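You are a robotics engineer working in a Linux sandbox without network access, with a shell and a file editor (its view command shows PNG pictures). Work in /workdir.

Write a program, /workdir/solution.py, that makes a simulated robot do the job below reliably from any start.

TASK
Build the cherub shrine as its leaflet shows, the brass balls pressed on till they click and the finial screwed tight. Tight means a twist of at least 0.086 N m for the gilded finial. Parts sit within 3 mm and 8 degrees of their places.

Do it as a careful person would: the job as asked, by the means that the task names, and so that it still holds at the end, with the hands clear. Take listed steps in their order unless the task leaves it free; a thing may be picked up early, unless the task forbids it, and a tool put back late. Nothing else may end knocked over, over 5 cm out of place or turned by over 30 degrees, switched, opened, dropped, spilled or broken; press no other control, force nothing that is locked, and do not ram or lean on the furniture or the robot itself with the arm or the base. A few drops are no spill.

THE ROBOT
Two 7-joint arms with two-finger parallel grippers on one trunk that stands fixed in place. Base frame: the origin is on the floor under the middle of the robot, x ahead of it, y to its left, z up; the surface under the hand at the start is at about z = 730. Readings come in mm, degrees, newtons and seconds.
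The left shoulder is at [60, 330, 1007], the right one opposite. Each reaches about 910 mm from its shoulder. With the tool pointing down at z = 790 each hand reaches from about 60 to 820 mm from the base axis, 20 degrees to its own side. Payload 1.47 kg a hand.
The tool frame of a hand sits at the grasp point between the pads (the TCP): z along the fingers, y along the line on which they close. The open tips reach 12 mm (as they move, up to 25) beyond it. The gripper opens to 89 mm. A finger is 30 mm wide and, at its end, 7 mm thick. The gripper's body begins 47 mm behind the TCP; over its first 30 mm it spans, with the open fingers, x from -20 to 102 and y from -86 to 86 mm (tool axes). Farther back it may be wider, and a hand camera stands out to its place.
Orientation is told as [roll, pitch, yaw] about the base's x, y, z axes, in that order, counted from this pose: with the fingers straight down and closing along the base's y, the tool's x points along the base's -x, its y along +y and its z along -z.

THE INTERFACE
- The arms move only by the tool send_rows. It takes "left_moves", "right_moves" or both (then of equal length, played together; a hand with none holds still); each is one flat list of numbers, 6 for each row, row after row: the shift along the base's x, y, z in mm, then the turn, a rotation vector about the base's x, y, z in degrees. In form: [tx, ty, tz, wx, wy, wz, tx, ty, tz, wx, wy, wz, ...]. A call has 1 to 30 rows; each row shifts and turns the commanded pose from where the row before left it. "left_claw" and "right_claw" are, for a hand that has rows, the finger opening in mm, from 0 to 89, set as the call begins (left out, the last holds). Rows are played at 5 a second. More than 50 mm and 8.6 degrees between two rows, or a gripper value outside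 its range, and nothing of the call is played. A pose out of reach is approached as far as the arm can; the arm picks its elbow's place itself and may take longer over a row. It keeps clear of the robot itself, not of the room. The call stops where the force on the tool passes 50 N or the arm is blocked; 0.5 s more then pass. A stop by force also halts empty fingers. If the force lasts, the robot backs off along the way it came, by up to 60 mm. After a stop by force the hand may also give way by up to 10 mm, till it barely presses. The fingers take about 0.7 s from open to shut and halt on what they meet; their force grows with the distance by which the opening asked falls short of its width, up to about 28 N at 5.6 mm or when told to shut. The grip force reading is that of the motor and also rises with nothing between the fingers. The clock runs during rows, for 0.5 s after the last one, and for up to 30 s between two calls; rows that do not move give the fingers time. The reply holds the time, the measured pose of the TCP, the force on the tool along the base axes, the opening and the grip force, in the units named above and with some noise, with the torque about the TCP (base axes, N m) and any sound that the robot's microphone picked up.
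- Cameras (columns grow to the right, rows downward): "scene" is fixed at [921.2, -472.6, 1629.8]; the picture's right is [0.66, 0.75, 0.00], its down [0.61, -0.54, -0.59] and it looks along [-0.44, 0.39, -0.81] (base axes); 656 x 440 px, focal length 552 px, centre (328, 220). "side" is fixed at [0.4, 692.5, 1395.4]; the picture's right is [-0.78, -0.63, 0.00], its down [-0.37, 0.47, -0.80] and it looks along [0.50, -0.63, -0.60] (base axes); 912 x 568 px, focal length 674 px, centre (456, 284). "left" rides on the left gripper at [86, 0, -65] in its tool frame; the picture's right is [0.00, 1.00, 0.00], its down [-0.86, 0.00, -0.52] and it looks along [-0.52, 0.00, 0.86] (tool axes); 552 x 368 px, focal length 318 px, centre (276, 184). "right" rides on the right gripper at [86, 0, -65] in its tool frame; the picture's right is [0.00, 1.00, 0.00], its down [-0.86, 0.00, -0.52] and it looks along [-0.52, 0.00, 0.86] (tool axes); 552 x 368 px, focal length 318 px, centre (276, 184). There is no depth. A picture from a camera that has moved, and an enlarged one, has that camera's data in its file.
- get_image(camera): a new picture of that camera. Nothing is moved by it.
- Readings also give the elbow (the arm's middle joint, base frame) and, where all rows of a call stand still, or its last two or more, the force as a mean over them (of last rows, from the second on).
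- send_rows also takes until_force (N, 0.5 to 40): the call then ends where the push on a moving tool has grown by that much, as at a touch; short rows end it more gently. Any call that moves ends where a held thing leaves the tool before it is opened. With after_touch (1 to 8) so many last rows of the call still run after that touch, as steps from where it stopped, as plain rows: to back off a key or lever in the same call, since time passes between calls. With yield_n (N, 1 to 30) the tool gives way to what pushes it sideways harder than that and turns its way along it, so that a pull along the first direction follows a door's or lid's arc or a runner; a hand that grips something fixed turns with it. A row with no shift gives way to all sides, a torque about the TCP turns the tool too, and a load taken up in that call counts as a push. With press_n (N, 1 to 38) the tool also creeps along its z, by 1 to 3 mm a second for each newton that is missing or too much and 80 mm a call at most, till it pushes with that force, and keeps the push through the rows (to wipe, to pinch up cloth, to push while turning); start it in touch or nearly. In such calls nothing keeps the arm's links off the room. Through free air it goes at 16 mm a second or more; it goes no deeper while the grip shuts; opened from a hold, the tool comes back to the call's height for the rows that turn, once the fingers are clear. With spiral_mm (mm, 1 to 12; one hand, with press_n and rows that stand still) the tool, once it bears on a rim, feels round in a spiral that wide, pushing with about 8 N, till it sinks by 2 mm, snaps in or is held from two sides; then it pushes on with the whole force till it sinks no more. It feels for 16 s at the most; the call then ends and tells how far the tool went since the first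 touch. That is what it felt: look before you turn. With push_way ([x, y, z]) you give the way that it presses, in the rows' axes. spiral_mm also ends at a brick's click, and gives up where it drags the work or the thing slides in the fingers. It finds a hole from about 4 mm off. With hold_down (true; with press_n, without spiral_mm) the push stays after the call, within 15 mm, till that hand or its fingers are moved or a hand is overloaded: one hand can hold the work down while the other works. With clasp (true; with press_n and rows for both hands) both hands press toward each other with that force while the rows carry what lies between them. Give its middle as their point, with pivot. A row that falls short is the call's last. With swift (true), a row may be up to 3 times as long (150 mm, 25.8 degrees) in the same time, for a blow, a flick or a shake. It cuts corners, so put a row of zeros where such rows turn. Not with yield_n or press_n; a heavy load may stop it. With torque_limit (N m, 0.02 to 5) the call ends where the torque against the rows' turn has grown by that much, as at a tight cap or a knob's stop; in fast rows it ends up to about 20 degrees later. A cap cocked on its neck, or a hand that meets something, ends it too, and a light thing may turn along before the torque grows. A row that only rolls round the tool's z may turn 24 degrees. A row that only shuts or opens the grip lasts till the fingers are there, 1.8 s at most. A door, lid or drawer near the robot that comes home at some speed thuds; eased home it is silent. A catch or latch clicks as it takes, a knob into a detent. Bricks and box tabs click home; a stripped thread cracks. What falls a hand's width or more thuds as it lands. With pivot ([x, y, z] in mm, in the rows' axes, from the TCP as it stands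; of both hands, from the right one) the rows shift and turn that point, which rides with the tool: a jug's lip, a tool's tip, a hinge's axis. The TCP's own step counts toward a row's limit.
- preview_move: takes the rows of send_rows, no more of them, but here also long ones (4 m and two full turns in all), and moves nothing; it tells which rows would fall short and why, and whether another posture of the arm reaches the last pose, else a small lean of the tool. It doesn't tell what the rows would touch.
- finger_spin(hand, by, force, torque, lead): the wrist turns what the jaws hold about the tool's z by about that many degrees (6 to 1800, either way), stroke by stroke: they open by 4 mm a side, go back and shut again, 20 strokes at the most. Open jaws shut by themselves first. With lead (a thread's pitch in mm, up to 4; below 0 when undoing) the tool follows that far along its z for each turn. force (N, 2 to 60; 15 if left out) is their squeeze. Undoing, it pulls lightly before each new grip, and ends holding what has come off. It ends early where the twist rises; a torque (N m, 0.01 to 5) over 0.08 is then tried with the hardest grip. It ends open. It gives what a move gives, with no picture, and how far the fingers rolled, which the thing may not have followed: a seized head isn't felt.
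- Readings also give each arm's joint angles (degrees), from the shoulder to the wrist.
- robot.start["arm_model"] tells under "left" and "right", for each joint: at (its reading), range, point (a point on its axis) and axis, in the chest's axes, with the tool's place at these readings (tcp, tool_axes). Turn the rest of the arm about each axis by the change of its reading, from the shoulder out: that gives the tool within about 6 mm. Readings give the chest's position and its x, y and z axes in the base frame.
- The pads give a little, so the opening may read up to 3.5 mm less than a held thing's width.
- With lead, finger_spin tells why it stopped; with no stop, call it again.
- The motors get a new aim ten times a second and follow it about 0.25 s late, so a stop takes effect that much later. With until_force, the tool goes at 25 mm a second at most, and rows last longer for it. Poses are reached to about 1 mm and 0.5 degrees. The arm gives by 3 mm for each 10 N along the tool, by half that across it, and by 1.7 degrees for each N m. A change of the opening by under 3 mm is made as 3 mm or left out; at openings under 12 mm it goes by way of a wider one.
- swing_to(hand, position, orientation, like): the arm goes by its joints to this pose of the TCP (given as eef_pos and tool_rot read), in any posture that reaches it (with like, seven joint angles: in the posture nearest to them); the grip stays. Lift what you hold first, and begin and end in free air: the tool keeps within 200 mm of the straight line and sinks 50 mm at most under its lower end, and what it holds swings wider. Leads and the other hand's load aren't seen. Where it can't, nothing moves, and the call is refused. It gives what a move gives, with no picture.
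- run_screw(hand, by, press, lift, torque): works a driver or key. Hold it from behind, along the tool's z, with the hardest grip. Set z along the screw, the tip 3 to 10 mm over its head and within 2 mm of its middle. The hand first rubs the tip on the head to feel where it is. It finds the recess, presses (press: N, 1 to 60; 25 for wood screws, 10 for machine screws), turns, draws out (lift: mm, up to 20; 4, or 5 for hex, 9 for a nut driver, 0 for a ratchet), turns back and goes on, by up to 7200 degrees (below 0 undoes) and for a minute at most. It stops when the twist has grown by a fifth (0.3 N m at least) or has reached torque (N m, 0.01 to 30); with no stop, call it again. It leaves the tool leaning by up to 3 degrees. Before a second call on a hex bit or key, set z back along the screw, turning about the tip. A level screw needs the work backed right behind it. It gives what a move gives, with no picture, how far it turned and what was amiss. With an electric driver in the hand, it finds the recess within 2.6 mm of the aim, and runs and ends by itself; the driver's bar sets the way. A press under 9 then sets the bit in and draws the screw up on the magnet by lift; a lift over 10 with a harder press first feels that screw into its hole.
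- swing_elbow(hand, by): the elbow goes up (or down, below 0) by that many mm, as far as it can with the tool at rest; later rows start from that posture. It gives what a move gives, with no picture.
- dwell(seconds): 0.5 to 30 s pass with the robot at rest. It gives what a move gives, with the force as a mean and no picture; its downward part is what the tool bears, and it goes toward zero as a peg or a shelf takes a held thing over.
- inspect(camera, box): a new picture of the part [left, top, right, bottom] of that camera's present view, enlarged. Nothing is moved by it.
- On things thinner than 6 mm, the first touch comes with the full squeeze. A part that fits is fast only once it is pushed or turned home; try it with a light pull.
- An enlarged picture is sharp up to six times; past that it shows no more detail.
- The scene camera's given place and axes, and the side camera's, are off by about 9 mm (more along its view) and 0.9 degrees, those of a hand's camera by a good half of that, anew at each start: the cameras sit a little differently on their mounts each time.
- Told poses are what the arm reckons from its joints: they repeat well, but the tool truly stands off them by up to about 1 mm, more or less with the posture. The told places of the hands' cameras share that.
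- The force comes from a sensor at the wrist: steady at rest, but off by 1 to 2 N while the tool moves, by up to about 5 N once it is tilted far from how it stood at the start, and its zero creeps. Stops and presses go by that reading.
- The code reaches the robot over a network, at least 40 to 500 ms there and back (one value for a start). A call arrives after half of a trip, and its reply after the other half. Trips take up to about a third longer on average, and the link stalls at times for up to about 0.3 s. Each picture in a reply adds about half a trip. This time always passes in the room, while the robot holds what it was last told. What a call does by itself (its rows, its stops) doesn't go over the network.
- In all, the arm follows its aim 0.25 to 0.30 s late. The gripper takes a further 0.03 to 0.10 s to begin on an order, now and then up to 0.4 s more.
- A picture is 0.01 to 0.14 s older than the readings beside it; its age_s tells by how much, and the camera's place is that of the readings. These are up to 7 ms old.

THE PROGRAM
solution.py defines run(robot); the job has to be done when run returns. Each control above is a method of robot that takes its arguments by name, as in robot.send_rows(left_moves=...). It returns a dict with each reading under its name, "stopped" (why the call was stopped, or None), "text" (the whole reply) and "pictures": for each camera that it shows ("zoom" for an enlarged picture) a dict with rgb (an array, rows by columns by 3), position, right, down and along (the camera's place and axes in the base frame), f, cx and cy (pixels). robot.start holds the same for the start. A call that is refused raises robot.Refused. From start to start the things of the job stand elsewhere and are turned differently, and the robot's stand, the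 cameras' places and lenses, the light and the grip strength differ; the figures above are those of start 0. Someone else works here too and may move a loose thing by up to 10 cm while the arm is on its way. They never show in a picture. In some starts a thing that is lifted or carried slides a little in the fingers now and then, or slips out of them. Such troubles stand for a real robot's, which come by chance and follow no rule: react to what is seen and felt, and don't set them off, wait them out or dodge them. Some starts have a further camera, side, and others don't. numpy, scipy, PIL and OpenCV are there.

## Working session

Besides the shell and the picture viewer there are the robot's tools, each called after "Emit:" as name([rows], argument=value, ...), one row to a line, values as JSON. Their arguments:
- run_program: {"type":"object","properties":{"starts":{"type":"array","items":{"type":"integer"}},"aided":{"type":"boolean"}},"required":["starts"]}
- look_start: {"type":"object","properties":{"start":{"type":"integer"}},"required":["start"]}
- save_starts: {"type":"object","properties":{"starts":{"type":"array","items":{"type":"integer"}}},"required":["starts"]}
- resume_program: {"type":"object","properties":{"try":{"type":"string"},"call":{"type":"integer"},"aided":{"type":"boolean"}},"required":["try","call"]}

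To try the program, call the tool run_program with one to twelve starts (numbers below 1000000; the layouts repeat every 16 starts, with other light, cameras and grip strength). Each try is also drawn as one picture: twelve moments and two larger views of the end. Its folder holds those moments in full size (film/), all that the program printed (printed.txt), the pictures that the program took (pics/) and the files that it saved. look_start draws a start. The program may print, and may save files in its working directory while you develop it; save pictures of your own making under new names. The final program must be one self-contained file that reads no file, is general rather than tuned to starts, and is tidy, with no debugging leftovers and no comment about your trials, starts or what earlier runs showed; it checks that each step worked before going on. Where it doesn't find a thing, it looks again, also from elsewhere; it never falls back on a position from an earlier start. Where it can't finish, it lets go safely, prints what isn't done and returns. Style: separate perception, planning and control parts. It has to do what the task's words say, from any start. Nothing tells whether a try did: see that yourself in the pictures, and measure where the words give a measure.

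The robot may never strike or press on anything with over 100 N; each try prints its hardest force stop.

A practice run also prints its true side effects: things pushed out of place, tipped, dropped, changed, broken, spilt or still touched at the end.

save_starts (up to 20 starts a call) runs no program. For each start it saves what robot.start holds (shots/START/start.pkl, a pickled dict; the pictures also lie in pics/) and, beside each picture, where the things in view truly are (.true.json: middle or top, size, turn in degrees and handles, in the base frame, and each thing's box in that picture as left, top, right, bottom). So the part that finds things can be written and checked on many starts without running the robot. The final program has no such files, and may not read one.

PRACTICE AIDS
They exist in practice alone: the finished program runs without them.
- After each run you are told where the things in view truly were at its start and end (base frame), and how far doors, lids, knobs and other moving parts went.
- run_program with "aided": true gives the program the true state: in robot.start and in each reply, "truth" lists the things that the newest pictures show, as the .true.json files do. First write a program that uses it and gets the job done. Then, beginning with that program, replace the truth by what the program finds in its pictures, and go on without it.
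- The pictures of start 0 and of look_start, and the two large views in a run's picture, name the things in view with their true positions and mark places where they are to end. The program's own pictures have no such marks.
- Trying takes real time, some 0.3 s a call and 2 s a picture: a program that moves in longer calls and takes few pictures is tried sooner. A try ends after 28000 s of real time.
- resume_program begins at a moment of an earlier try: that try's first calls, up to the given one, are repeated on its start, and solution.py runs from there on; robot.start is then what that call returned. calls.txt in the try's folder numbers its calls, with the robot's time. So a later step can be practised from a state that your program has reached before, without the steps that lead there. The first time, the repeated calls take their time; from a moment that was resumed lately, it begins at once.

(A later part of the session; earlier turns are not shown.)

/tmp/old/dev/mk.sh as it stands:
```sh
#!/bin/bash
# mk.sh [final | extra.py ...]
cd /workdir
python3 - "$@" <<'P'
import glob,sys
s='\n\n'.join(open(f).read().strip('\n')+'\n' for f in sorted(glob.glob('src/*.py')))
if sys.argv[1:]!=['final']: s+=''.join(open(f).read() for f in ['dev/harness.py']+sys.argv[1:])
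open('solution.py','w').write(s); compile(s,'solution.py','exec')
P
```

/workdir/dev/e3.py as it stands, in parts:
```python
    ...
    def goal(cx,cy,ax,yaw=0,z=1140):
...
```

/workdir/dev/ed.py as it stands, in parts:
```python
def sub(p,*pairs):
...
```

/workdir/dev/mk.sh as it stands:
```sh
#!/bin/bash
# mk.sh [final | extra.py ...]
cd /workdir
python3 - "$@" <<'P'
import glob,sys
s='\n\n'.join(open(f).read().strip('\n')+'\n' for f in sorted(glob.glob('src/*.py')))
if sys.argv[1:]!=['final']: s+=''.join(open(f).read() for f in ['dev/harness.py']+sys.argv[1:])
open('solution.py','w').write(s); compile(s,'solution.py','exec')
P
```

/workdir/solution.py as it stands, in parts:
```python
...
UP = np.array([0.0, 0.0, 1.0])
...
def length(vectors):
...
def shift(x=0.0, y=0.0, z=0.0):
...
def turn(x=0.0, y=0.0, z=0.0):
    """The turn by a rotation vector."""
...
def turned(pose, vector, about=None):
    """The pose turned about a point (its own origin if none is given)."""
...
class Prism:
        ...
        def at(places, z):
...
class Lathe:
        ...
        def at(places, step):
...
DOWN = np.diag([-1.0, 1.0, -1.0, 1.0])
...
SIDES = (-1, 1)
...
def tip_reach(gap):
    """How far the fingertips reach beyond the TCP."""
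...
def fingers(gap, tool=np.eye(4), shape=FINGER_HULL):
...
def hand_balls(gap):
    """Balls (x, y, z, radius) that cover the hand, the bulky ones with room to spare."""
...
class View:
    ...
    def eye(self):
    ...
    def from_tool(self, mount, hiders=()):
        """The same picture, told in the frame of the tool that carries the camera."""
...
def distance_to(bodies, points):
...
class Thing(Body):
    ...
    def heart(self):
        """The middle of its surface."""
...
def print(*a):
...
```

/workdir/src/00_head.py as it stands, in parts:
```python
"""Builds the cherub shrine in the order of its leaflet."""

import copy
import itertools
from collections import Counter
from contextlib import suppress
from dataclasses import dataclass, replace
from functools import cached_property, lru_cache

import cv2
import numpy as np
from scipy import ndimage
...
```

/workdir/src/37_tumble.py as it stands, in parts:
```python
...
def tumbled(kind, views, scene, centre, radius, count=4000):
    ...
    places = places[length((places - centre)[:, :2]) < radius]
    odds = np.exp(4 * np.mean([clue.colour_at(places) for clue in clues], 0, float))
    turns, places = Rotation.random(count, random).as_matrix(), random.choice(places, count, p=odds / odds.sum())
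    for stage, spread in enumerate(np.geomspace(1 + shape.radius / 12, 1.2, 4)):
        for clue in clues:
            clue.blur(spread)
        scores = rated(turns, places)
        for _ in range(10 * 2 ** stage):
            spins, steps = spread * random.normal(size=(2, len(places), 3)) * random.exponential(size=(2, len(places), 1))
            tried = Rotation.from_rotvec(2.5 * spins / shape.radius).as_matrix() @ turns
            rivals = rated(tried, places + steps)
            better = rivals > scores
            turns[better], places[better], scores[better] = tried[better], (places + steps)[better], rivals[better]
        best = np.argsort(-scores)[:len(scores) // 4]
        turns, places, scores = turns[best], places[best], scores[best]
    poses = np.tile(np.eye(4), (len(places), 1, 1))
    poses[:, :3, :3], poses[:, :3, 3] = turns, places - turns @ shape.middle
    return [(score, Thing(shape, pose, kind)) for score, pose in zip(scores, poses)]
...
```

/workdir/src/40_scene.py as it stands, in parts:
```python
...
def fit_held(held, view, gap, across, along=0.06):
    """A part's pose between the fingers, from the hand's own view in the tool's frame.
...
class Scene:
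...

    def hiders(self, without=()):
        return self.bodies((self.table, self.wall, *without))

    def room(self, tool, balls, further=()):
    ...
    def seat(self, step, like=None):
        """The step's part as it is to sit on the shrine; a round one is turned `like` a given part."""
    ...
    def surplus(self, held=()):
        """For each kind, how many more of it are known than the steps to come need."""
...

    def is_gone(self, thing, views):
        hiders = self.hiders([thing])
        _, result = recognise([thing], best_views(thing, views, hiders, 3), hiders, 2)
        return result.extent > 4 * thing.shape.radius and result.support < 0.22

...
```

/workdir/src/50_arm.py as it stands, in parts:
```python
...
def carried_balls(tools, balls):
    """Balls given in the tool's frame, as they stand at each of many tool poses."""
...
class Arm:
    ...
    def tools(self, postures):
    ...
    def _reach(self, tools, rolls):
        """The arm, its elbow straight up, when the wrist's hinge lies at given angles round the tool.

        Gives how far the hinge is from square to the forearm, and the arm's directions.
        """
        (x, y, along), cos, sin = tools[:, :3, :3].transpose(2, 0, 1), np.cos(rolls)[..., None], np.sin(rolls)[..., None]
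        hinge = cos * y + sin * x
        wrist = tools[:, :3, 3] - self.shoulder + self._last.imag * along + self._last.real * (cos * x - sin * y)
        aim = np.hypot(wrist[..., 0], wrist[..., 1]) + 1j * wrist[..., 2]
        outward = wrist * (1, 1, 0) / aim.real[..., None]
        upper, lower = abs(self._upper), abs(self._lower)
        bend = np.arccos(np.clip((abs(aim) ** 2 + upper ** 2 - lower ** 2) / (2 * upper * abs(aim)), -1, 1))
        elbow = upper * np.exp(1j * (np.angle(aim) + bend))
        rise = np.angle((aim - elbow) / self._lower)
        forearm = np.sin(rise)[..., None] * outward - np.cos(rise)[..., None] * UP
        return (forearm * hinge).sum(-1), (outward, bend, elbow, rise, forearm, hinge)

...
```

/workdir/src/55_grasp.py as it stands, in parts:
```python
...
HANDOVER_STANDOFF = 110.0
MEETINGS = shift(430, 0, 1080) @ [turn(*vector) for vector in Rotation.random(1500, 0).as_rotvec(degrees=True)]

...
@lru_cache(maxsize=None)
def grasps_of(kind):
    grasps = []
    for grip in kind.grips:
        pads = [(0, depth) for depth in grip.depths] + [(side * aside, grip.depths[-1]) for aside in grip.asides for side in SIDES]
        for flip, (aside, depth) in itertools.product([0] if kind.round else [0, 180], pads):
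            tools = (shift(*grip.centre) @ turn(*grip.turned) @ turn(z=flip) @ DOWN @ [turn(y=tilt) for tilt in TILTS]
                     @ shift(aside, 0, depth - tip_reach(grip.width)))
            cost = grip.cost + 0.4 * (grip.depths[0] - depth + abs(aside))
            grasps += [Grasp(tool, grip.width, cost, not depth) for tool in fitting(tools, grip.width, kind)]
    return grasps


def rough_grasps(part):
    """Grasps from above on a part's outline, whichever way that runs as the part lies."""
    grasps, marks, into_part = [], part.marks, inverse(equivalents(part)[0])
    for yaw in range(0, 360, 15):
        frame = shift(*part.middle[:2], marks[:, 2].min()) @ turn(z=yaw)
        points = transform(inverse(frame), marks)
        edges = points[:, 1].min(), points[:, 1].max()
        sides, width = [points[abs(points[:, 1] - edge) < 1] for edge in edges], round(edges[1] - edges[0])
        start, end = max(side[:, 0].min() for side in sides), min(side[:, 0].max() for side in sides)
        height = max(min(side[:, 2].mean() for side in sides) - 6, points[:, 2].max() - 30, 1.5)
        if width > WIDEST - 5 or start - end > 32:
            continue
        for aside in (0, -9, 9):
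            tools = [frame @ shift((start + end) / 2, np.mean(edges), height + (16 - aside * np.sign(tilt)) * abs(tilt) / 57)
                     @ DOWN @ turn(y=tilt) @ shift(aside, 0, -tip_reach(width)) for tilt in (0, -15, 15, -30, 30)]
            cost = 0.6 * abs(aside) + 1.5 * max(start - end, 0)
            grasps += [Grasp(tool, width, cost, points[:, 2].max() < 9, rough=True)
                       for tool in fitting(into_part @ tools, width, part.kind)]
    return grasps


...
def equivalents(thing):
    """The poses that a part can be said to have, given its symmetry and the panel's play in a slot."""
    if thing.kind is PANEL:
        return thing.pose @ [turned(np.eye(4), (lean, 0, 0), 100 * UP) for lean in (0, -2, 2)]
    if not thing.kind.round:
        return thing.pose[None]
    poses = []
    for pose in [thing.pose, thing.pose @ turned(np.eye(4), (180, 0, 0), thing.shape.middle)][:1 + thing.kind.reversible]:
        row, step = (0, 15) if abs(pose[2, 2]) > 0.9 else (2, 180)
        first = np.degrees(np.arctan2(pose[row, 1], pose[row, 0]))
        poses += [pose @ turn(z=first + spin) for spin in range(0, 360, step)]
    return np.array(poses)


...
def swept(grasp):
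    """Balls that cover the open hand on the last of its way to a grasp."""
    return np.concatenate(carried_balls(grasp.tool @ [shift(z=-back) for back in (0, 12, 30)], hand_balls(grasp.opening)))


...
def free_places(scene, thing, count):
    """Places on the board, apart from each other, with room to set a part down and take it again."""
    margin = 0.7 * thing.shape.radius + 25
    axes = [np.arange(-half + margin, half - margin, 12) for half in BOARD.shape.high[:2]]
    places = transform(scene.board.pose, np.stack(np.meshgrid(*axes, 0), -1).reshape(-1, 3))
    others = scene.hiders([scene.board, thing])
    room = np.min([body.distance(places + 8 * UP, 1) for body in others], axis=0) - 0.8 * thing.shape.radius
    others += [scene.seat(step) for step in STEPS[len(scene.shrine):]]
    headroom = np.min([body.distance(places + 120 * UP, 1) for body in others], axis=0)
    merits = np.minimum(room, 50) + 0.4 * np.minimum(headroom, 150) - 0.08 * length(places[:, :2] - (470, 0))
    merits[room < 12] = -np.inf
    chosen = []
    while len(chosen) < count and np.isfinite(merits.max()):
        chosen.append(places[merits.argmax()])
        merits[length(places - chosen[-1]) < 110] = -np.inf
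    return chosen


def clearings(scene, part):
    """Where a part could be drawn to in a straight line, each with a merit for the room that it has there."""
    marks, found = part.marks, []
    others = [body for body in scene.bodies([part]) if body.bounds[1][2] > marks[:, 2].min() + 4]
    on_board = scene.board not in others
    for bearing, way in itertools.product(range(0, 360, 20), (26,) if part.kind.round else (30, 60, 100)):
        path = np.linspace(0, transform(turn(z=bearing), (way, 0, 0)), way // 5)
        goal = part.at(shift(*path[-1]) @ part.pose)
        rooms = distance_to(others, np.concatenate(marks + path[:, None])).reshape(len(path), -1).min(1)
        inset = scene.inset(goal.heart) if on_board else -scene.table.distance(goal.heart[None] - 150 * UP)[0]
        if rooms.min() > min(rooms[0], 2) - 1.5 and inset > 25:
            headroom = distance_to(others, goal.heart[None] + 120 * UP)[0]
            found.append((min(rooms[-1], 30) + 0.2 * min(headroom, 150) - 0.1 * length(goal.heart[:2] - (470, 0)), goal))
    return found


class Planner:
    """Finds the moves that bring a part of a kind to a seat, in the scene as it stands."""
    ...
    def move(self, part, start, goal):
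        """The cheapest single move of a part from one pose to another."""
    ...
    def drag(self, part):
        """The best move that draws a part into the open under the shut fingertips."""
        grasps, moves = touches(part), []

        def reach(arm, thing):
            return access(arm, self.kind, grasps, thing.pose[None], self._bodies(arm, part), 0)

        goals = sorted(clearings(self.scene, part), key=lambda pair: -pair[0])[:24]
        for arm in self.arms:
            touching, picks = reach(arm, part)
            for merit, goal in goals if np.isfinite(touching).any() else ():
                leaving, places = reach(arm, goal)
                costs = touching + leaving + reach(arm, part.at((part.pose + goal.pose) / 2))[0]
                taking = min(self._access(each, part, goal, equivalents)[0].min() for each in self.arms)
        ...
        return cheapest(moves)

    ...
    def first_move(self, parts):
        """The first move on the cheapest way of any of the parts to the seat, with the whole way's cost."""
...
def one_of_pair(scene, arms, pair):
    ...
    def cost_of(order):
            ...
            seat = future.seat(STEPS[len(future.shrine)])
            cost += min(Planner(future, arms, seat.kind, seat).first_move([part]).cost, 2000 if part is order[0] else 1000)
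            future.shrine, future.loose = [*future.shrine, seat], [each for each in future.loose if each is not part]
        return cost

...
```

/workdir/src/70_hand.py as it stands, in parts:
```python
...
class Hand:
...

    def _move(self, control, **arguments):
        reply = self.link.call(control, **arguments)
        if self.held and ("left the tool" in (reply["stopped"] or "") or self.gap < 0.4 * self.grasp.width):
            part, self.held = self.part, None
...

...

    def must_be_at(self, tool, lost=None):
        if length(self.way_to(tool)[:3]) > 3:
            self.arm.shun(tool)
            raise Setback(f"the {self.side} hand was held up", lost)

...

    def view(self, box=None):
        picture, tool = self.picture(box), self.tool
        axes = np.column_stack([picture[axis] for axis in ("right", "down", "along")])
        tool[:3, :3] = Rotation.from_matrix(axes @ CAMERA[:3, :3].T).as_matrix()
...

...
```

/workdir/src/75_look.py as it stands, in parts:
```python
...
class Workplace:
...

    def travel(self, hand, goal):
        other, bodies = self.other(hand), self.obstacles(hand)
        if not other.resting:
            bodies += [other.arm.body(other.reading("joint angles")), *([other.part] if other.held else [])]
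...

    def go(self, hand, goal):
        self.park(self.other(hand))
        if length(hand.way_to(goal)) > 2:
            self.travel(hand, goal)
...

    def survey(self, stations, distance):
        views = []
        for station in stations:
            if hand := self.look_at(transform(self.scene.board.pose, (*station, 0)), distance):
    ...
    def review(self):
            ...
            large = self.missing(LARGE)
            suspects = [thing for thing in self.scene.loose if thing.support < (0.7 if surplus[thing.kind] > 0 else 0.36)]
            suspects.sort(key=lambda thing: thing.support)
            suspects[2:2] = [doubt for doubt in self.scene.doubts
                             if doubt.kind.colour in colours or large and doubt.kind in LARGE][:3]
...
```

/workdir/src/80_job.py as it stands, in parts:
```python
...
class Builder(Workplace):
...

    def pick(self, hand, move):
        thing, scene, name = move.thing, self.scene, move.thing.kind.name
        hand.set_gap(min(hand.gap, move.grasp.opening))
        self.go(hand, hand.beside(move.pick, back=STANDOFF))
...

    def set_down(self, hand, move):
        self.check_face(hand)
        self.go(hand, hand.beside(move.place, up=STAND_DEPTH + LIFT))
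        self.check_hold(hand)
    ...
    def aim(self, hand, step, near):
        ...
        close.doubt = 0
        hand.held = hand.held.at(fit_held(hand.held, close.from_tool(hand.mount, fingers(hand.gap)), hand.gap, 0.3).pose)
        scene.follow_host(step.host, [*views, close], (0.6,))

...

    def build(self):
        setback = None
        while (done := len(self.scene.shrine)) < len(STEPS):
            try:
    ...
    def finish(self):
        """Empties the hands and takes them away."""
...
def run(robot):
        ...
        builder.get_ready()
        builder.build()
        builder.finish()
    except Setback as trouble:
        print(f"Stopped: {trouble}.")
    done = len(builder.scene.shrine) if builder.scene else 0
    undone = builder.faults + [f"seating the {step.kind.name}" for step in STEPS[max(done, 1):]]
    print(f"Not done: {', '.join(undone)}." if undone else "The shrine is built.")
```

```bash
cd /workdir/dev; python3 - <<'E'
from ed import *
sub('src/00_head.py','''"""Builds the cherub shrine in the order of its leaflet."""
''','''"""Builds the cherub shrine in the order of its leaflet.

The program has five parts:

- geometry: poses, and shapes that can tell distances and outlines;
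- what is known beforehand: the shapes of the hands, the bench and the parts, and the leaflet's steps;
- perception: finds the things with the hands' cameras, by colour, and measures them by their edges;
- planning: chooses the arm, the grasp, the stopovers and the way through the air;
- control: takes each part, seats it by sight and touch, checks it, and recovers from setbacks.
"""
''')
sub('src/37_tumble.py','''            spins, steps = spread * random.normal(size=(2, len(places), 3)) * random.exponential(size=(2, len(places), 1))
''','''            size = (2, len(places))
            spins, steps = spread * random.normal(size=(*size, 3)) * random.exponential(size=(*size, 1))
''')
sub('src/50_arm.py','''        (x, y, along), cos, sin = tools[:, :3, :3].transpose(2, 0, 1), np.cos(rolls)[..., None], np.sin(rolls)[..., None]
''','''        x, y, along = tools[:, :3, :3].transpose(2, 0, 1)
        cos, sin = np.cos(rolls)[..., None], np.sin(rolls)[..., None]
''')
sub('src/55_grasp.py','''        pads = [(0, depth) for depth in grip.depths] + [(side * aside, grip.depths[-1]) for aside in grip.asides for side in SIDES]
''','''        pads = [(0, depth) for depth in grip.depths]
        pads += [(side * aside, grip.depths[-1]) for aside in grip.asides for side in SIDES]
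''','''            tools = [frame @ shift((start + end) / 2, np.mean(edges), height + (16 - aside * np.sign(tilt)) * abs(tilt) / 57)
                     @ DOWN @ turn(y=tilt) @ shift(aside, 0, -tip_reach(width)) for tilt in (0, -15, 15, -30, 30)]
''','''            tools = [frame @ shift((start + end) / 2, np.mean(edges), height)
                     @ shift(z=np.radians(16 * abs(tilt) - aside * tilt)) @ DOWN @ turn(y=tilt)
                     @ shift(aside, 0, -tip_reach(width)) for tilt in (0, -15, 15, -30, 30)]
''','''    poses = []
    for pose in [thing.pose, thing.pose @ turned(np.eye(4), (180, 0, 0), thing.shape.middle)][:1 + thing.kind.reversible]:
''','''    poses, upended = [], thing.pose @ turned(np.eye(4), (180, 0, 0), thing.shape.middle)
    for pose in [thing.pose, upended] if thing.kind.reversible else [thing.pose]:
''','''    return np.concatenate(carried_balls(grasp.tool @ [shift(z=-back) for back in (0, 12, 30)], hand_balls(grasp.opening)))
''','''    tools = grasp.tool @ [shift(z=-back) for back in (0, 12, 30)]
    return np.concatenate(carried_balls(tools, hand_balls(grasp.opening)))
''','''            headroom = distance_to(others, goal.heart[None] + 120 * UP)[0]
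            found.append((min(rooms[-1], 30) + 0.2 * min(headroom, 150) - 0.1 * length(goal.heart[:2] - (470, 0)), goal))
''','''            headroom = min(distance_to(others, goal.heart[None] + 120 * UP)[0], 150)
            found.append((min(rooms[-1], 30) + 0.2 * headroom - 0.1 * length(goal.heart[:2] - HANDY), goal))
''','''length(places[:, :2] - (470, 0))''','''length(places[:, :2] - HANDY)''','''MEETINGS = ''','''HANDY = (470, 0)  # Where both arms work best.
MEETINGS = ''','''            cost += min(Planner(future, arms, seat.kind, seat).first_move([part]).cost, 2000 if part is order[0] else 1000)
''','''            move = Planner(future, arms, seat.kind, seat).first_move([part])
            cost += min(move.cost, 2000 if part is order[0] else 1000)
''','''            goals if''' if 0 else '''def grasps_of(kind):
''','''def grasps_of(kind):
    """All the grasps that a kind's grips allow, with the tool tilted in steps round each."""
''')
sub('src/75_look.py','''            suspects = [thing for thing in self.scene.loose if thing.support < (0.7 if surplus[thing.kind] > 0 else 0.36)]
''','''            suspects = [thing for thing in self.scene.loose
                        if thing.support < (0.7 if surplus[thing.kind] > 0 else 0.36)]
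''','''    def travel(self, hand, goal):
''','''    def travel(self, hand, goal):
        """Swings a hand to a pose by a way through free air."""
''','''    def go(self, hand, goal):
''','''    def go(self, hand, goal):
        """Sends the other hand to rest, and this one to a pose."""
''','''    def survey(self, stations, distance):
''','''    def survey(self, stations, distance):
        """Takes stock from views of the given places on the bench."""
''')
sub('src/80_job.py','''        hand.held = hand.held.at(fit_held(hand.held, close.from_tool(hand.mount, fingers(hand.gap)), hand.gap, 0.3).pose)
''','''        hold = fit_held(hand.held, close.from_tool(hand.mount, fingers(hand.gap)), hand.gap, 0.3)
        hand.held = hand.held.at(hold.pose)
''','''    def pick(self, hand, move):
''','''    def pick(self, hand, move):
        """Makes sure from close by how a part lies, takes it and lifts it."""
''','''    def set_down(self, hand, move):
''','''    def set_down(self, hand, move):
        """Leaves the part in the hand at a move's goal."""
''','''    def build(self):
''','''    def build(self):
        """Goes through the steps till all are done or one has been tried too often."""
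''','''        builder.build()
        builder.finish()
    except Setback as trouble:
        print(f"Stopped: {trouble}.")
    done = len(builder.scene.shrine) if builder.scene else 0
''','''        builder.build()
    except Exception as trouble:  # Whatever has stopped the work, the hands still have to be emptied.
        print(f"Stopped: {trouble!r}.")
    done = 0
    if builder.scene:
        builder.finish()
        done = len(builder.scene.shrine)
''')
sub('src/70_hand.py','''    def _move(self, control, **arguments):
''','''    def _move(self, control, **arguments):
        """Calls a control and makes sure that the part in the hand is still there."""
''','''    def must_be_at(self, tool, lost=None):
''','''    def must_be_at(self, tool, lost=None):
        """Makes sure that the hand has come to a pose."""
''','''    def view(self, box=None):
''','''    def view(self, box=None):
        """A new picture, with the camera's calibrated pose."""
''')
sub('src/40_scene.py','''    def is_gone(self, thing, views):
''','''    def is_gone(self, thing, views):
        """Whether the views show a thing's place, but not the thing."""
''','''    def hiders(self, without=()):
''','''    def hiders(self, without=()):
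        """The bodies that can hide things from a camera."""
''')
E
cd ..; dev/mk.sh final; awk 'length>120{print FILENAME":"FNR": "length}' solution.py; python3 - <<'E'
import re,ast,collections
s=open('/workdir/solution.py').read(); t=ast.parse(s)
c=collections.Counter(re.findall(r'[A-Za-z_][A-Za-z_0-9]*',s))
names=set()
for n in ast.walk(t):
    if isinstance(n,(ast.FunctionDef,ast.ClassDef)): names.add(n.name)
    if isinstance(n,ast.Name) and isinstance(n.ctx,ast.Store): names.add(n.id)
    if isinstance(n,ast.arg): names.add(n.arg)
    if isinstance(n,ast.alias): names.add(n.asname or n.name)
print([n for n in names if c[n]<2])
# unused locals / undefined globals
import symtable,builtins
def walk(tb):
    for sy in tb.get_symbols():
        if tb.get_type()=='function' and sy.is_local() and not sy.is_referenced() and not sy.get_name().startswith(('_','.')) and not any(sy.get_name() in [x.get_name() for x in ch.get_symbols()] for ch in tb.get_children()): print('unused',tb.get_name(),sy.get_name())
        if sy.is_global() and sy.is_referenced() and sy.get_name() not in G and not hasattr(builtins,sy.get_name()): print('undefined',tb.get_name(),sy.get_name())
    for ch in tb.get_children(): walk(ch)
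top=symtable.symtable(s,'s','exec'); G={x.get_name() for x in top.get_symbols() if x.is_assigned() or x.is_imported() or x.is_namespace()}
walk(top)
E
grep -n '#' solution.py | grep -v '# ---' | cut -c1-150; wc solution.py
```

```text
[]
unused distance points
unused fingers gap
unused fingers tool
unused fingers shape
unused fit hiders
unused fit count
unused __init__ bodies
unused share colour
unused distance_to points
unused best_views hiders
unused rightly_facing views
unused __init__ bodies
unused _edges across
unused _edges down
unused bodies without
unused move_host motion
unused take_stock surplus
unused balls links
unused body half_circle
unused grasps_of cost
unused rough_grasps height
unused rough_grasps cost
unused touches leans
unused equivalents first
unused robot_bodies arm
unused access sights
unused free_places margin
unused stopovers yaws
unused vantages ahead
unused slide pace
unused look_at point
unused look_at distance
unused look_at earlier
unused look_at apart
unused look_at further
unused search known
unused missing surplus
unused review colours
unused review large
unused lift self
unused peck self
unused press_on self
unused screw_on self
27:# Geometry. Poses are 4 x 4 matrices; lengths are in mm and angles in degrees.
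318:# What is known beforehand: the robot, the bench, the kit and its leaflet
421:MAKESHIFT = 250.0  # The cost of a grip that only serves to pick a fallen part up.
425:# The bench is told from the middle of its board's top, with x away from the robot.
563:# Perception: fitting a shape's edges to pictures
741:# Perception: finding things by their colour and outline
924:        aside = {CANDLE: (0, 0, -2.7), PANEL: (0, 4.7, 0)}.get(self.kind, 0)  # The wick and the relief don't count.
1018:# Perception: finding a part that has fallen and may lean on anything
1212:# Perception: what stands where
1259:    roll = 3 if held.kind is MEDALLION else lean  # Its oval rim can roll on the pads.
1288:    rough = fit_jaws(np.eye(4), 3).pose  # A finger's shadow may have been taken for its tip.
1463:            for kind in kinds:  # The colour of the dark medallion tells nothing on a dark floor.
1475:# Planning: the arms' kinematics and the room that they need
1627:# Planning: grasps, and the moves that bring a part to its seat
1637:HANDY = (470, 0)  # Where both arms work best.
2047:# Planning: ways through free air, and places to look from
2152:# Control: one hand's moves, grip and camera
2230:            if self.gap > 1.5:  # The closing fingers have caught it by another part of it.
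2346:                self._swing(tool, posture)  # Brings the elbow back to where it was planned.
2381:# Control: getting about and looking for things
2475:                hand.set_gap(15 if detail else gap)  # So the fingers don't always hide the same places.
2583:# Control: taking and seating the parts, and the job as a whole
2588:LEAST_LEAD = {BALL: -0.08, CUP: -0.08, DECK: -0.08, CANDLE: 0.05}  # In support, over the same part reversed.
2591:THREAD_TURNS = 6  # Of 1 mm each.
2775:            if not flat:  # One camera can't tell distances well, so a miss in height is one along its line of sight.
2805:            if length(hand.way_to(touching)[:2]) > 7:  # The fingertips are sliding off.
3034:    except Exception as trouble:  # Whatever has stopped the work, the hands still have to be emptied.
  3041  17577 148205 solution.py
```

```bash
cd /workdir/dev; (timeout 500 python3 t_drag.py 0 > /tmp/d0.txt 2>&1 & timeout 500 python3 t_plan.py 17 22 > /tmp/d1.txt 2>&1; wait); cut -c1-200 /tmp/d0.txt; tail -12 /tmp/d1.txt | cut -c1-250
```

```text
1_51.pkl | wing [575, -175, 745] up0.0 s0.76 | [-23. -19.] lean 20 low [ 4. -2.  8.] 1s -> 751
2_110.pkl | cherub panel [697, -348, 738] up0.0 s0.73 | [ 56. -21.] lean 0 low [-0.  0. 10.] 2s -> 484
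2_117.pkl | candle [843, -372, 737] up0.0 s0.46 | [13. 23.] lean 20 low [-4.  0. 12.] 1s -> inf | [-5. 26.] lean 20 low [-4.  0. 12.] 1s -> inf | [ 13. -23.] lean 20 low [-4. -0. 12.] 1s -> inf
2_71.pkl | wing [447, -46, 745] up0.0 s0.73 | [-15. -26.] lean 0 low [0. 0. 7.] 2s -> 466
3_11.pkl | cherub panel [629, -85, 750] up0.0 s0.62 | NO DRAG (0 goals)
3_16.pkl | cherub panel [727, -304, 738] up0.0 s0.67 | [ 30. -52.] lean 0 low [ 0.  0. 10.] 2s -> 484
3_30.pkl | cherub panel [750, -349, 750] up0.0 s0.61 | [15. 26.] lean 0 low [ 0.  0. 10.] 0s -> 493
3_37.pkl | cherub panel [618, -213, 750] up0.0 s0.62 | [-23.  19.] lean 0 low [-0.  0. 10.] 1s -> 489
3_5.pkl | cherub panel [555, -186, 750] up0.0 s0.58 | NO DRAG (4 goals)
4_11.pkl | cherub panel [602, -211, 750] up0.0 s0.42 | [  5. -30.] lean 0 low [ 0.  0. 10.] 2s -> 486
4_29.pkl | cherub panel [655, -245, 750] up0.0 s0.52 | [ 15. -26.] lean 0 low [ 0. -0. 10.] 0s -> inf | [-5. 30.] lean 0 low [ 0. -0. 10.] 1s -> inf | [  5. -30.] lean 0 low [ 0. -0. 10.] 1s -> inf
17 44s fini*:l66 w26 16>15 /21 | fini*:r38 w26 23>46 /21
22 28s leg:none | fini*:r38 w26 24>46 /21 | meda:r32 w56 37>37 /22
```

```bash
cd /workdir; tar czf bak/src_056.tgz src dev/*.py dev/*.sh; dev/mk.sh final; cp solution.py bak/final_056.py; md5sum solution.py; df -h /workdir | tail -1
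```

```text
c88bff79195ea405d801374dad8b8f2d  solution.py
/dev/vda        252G   48G   34G  59% /
```

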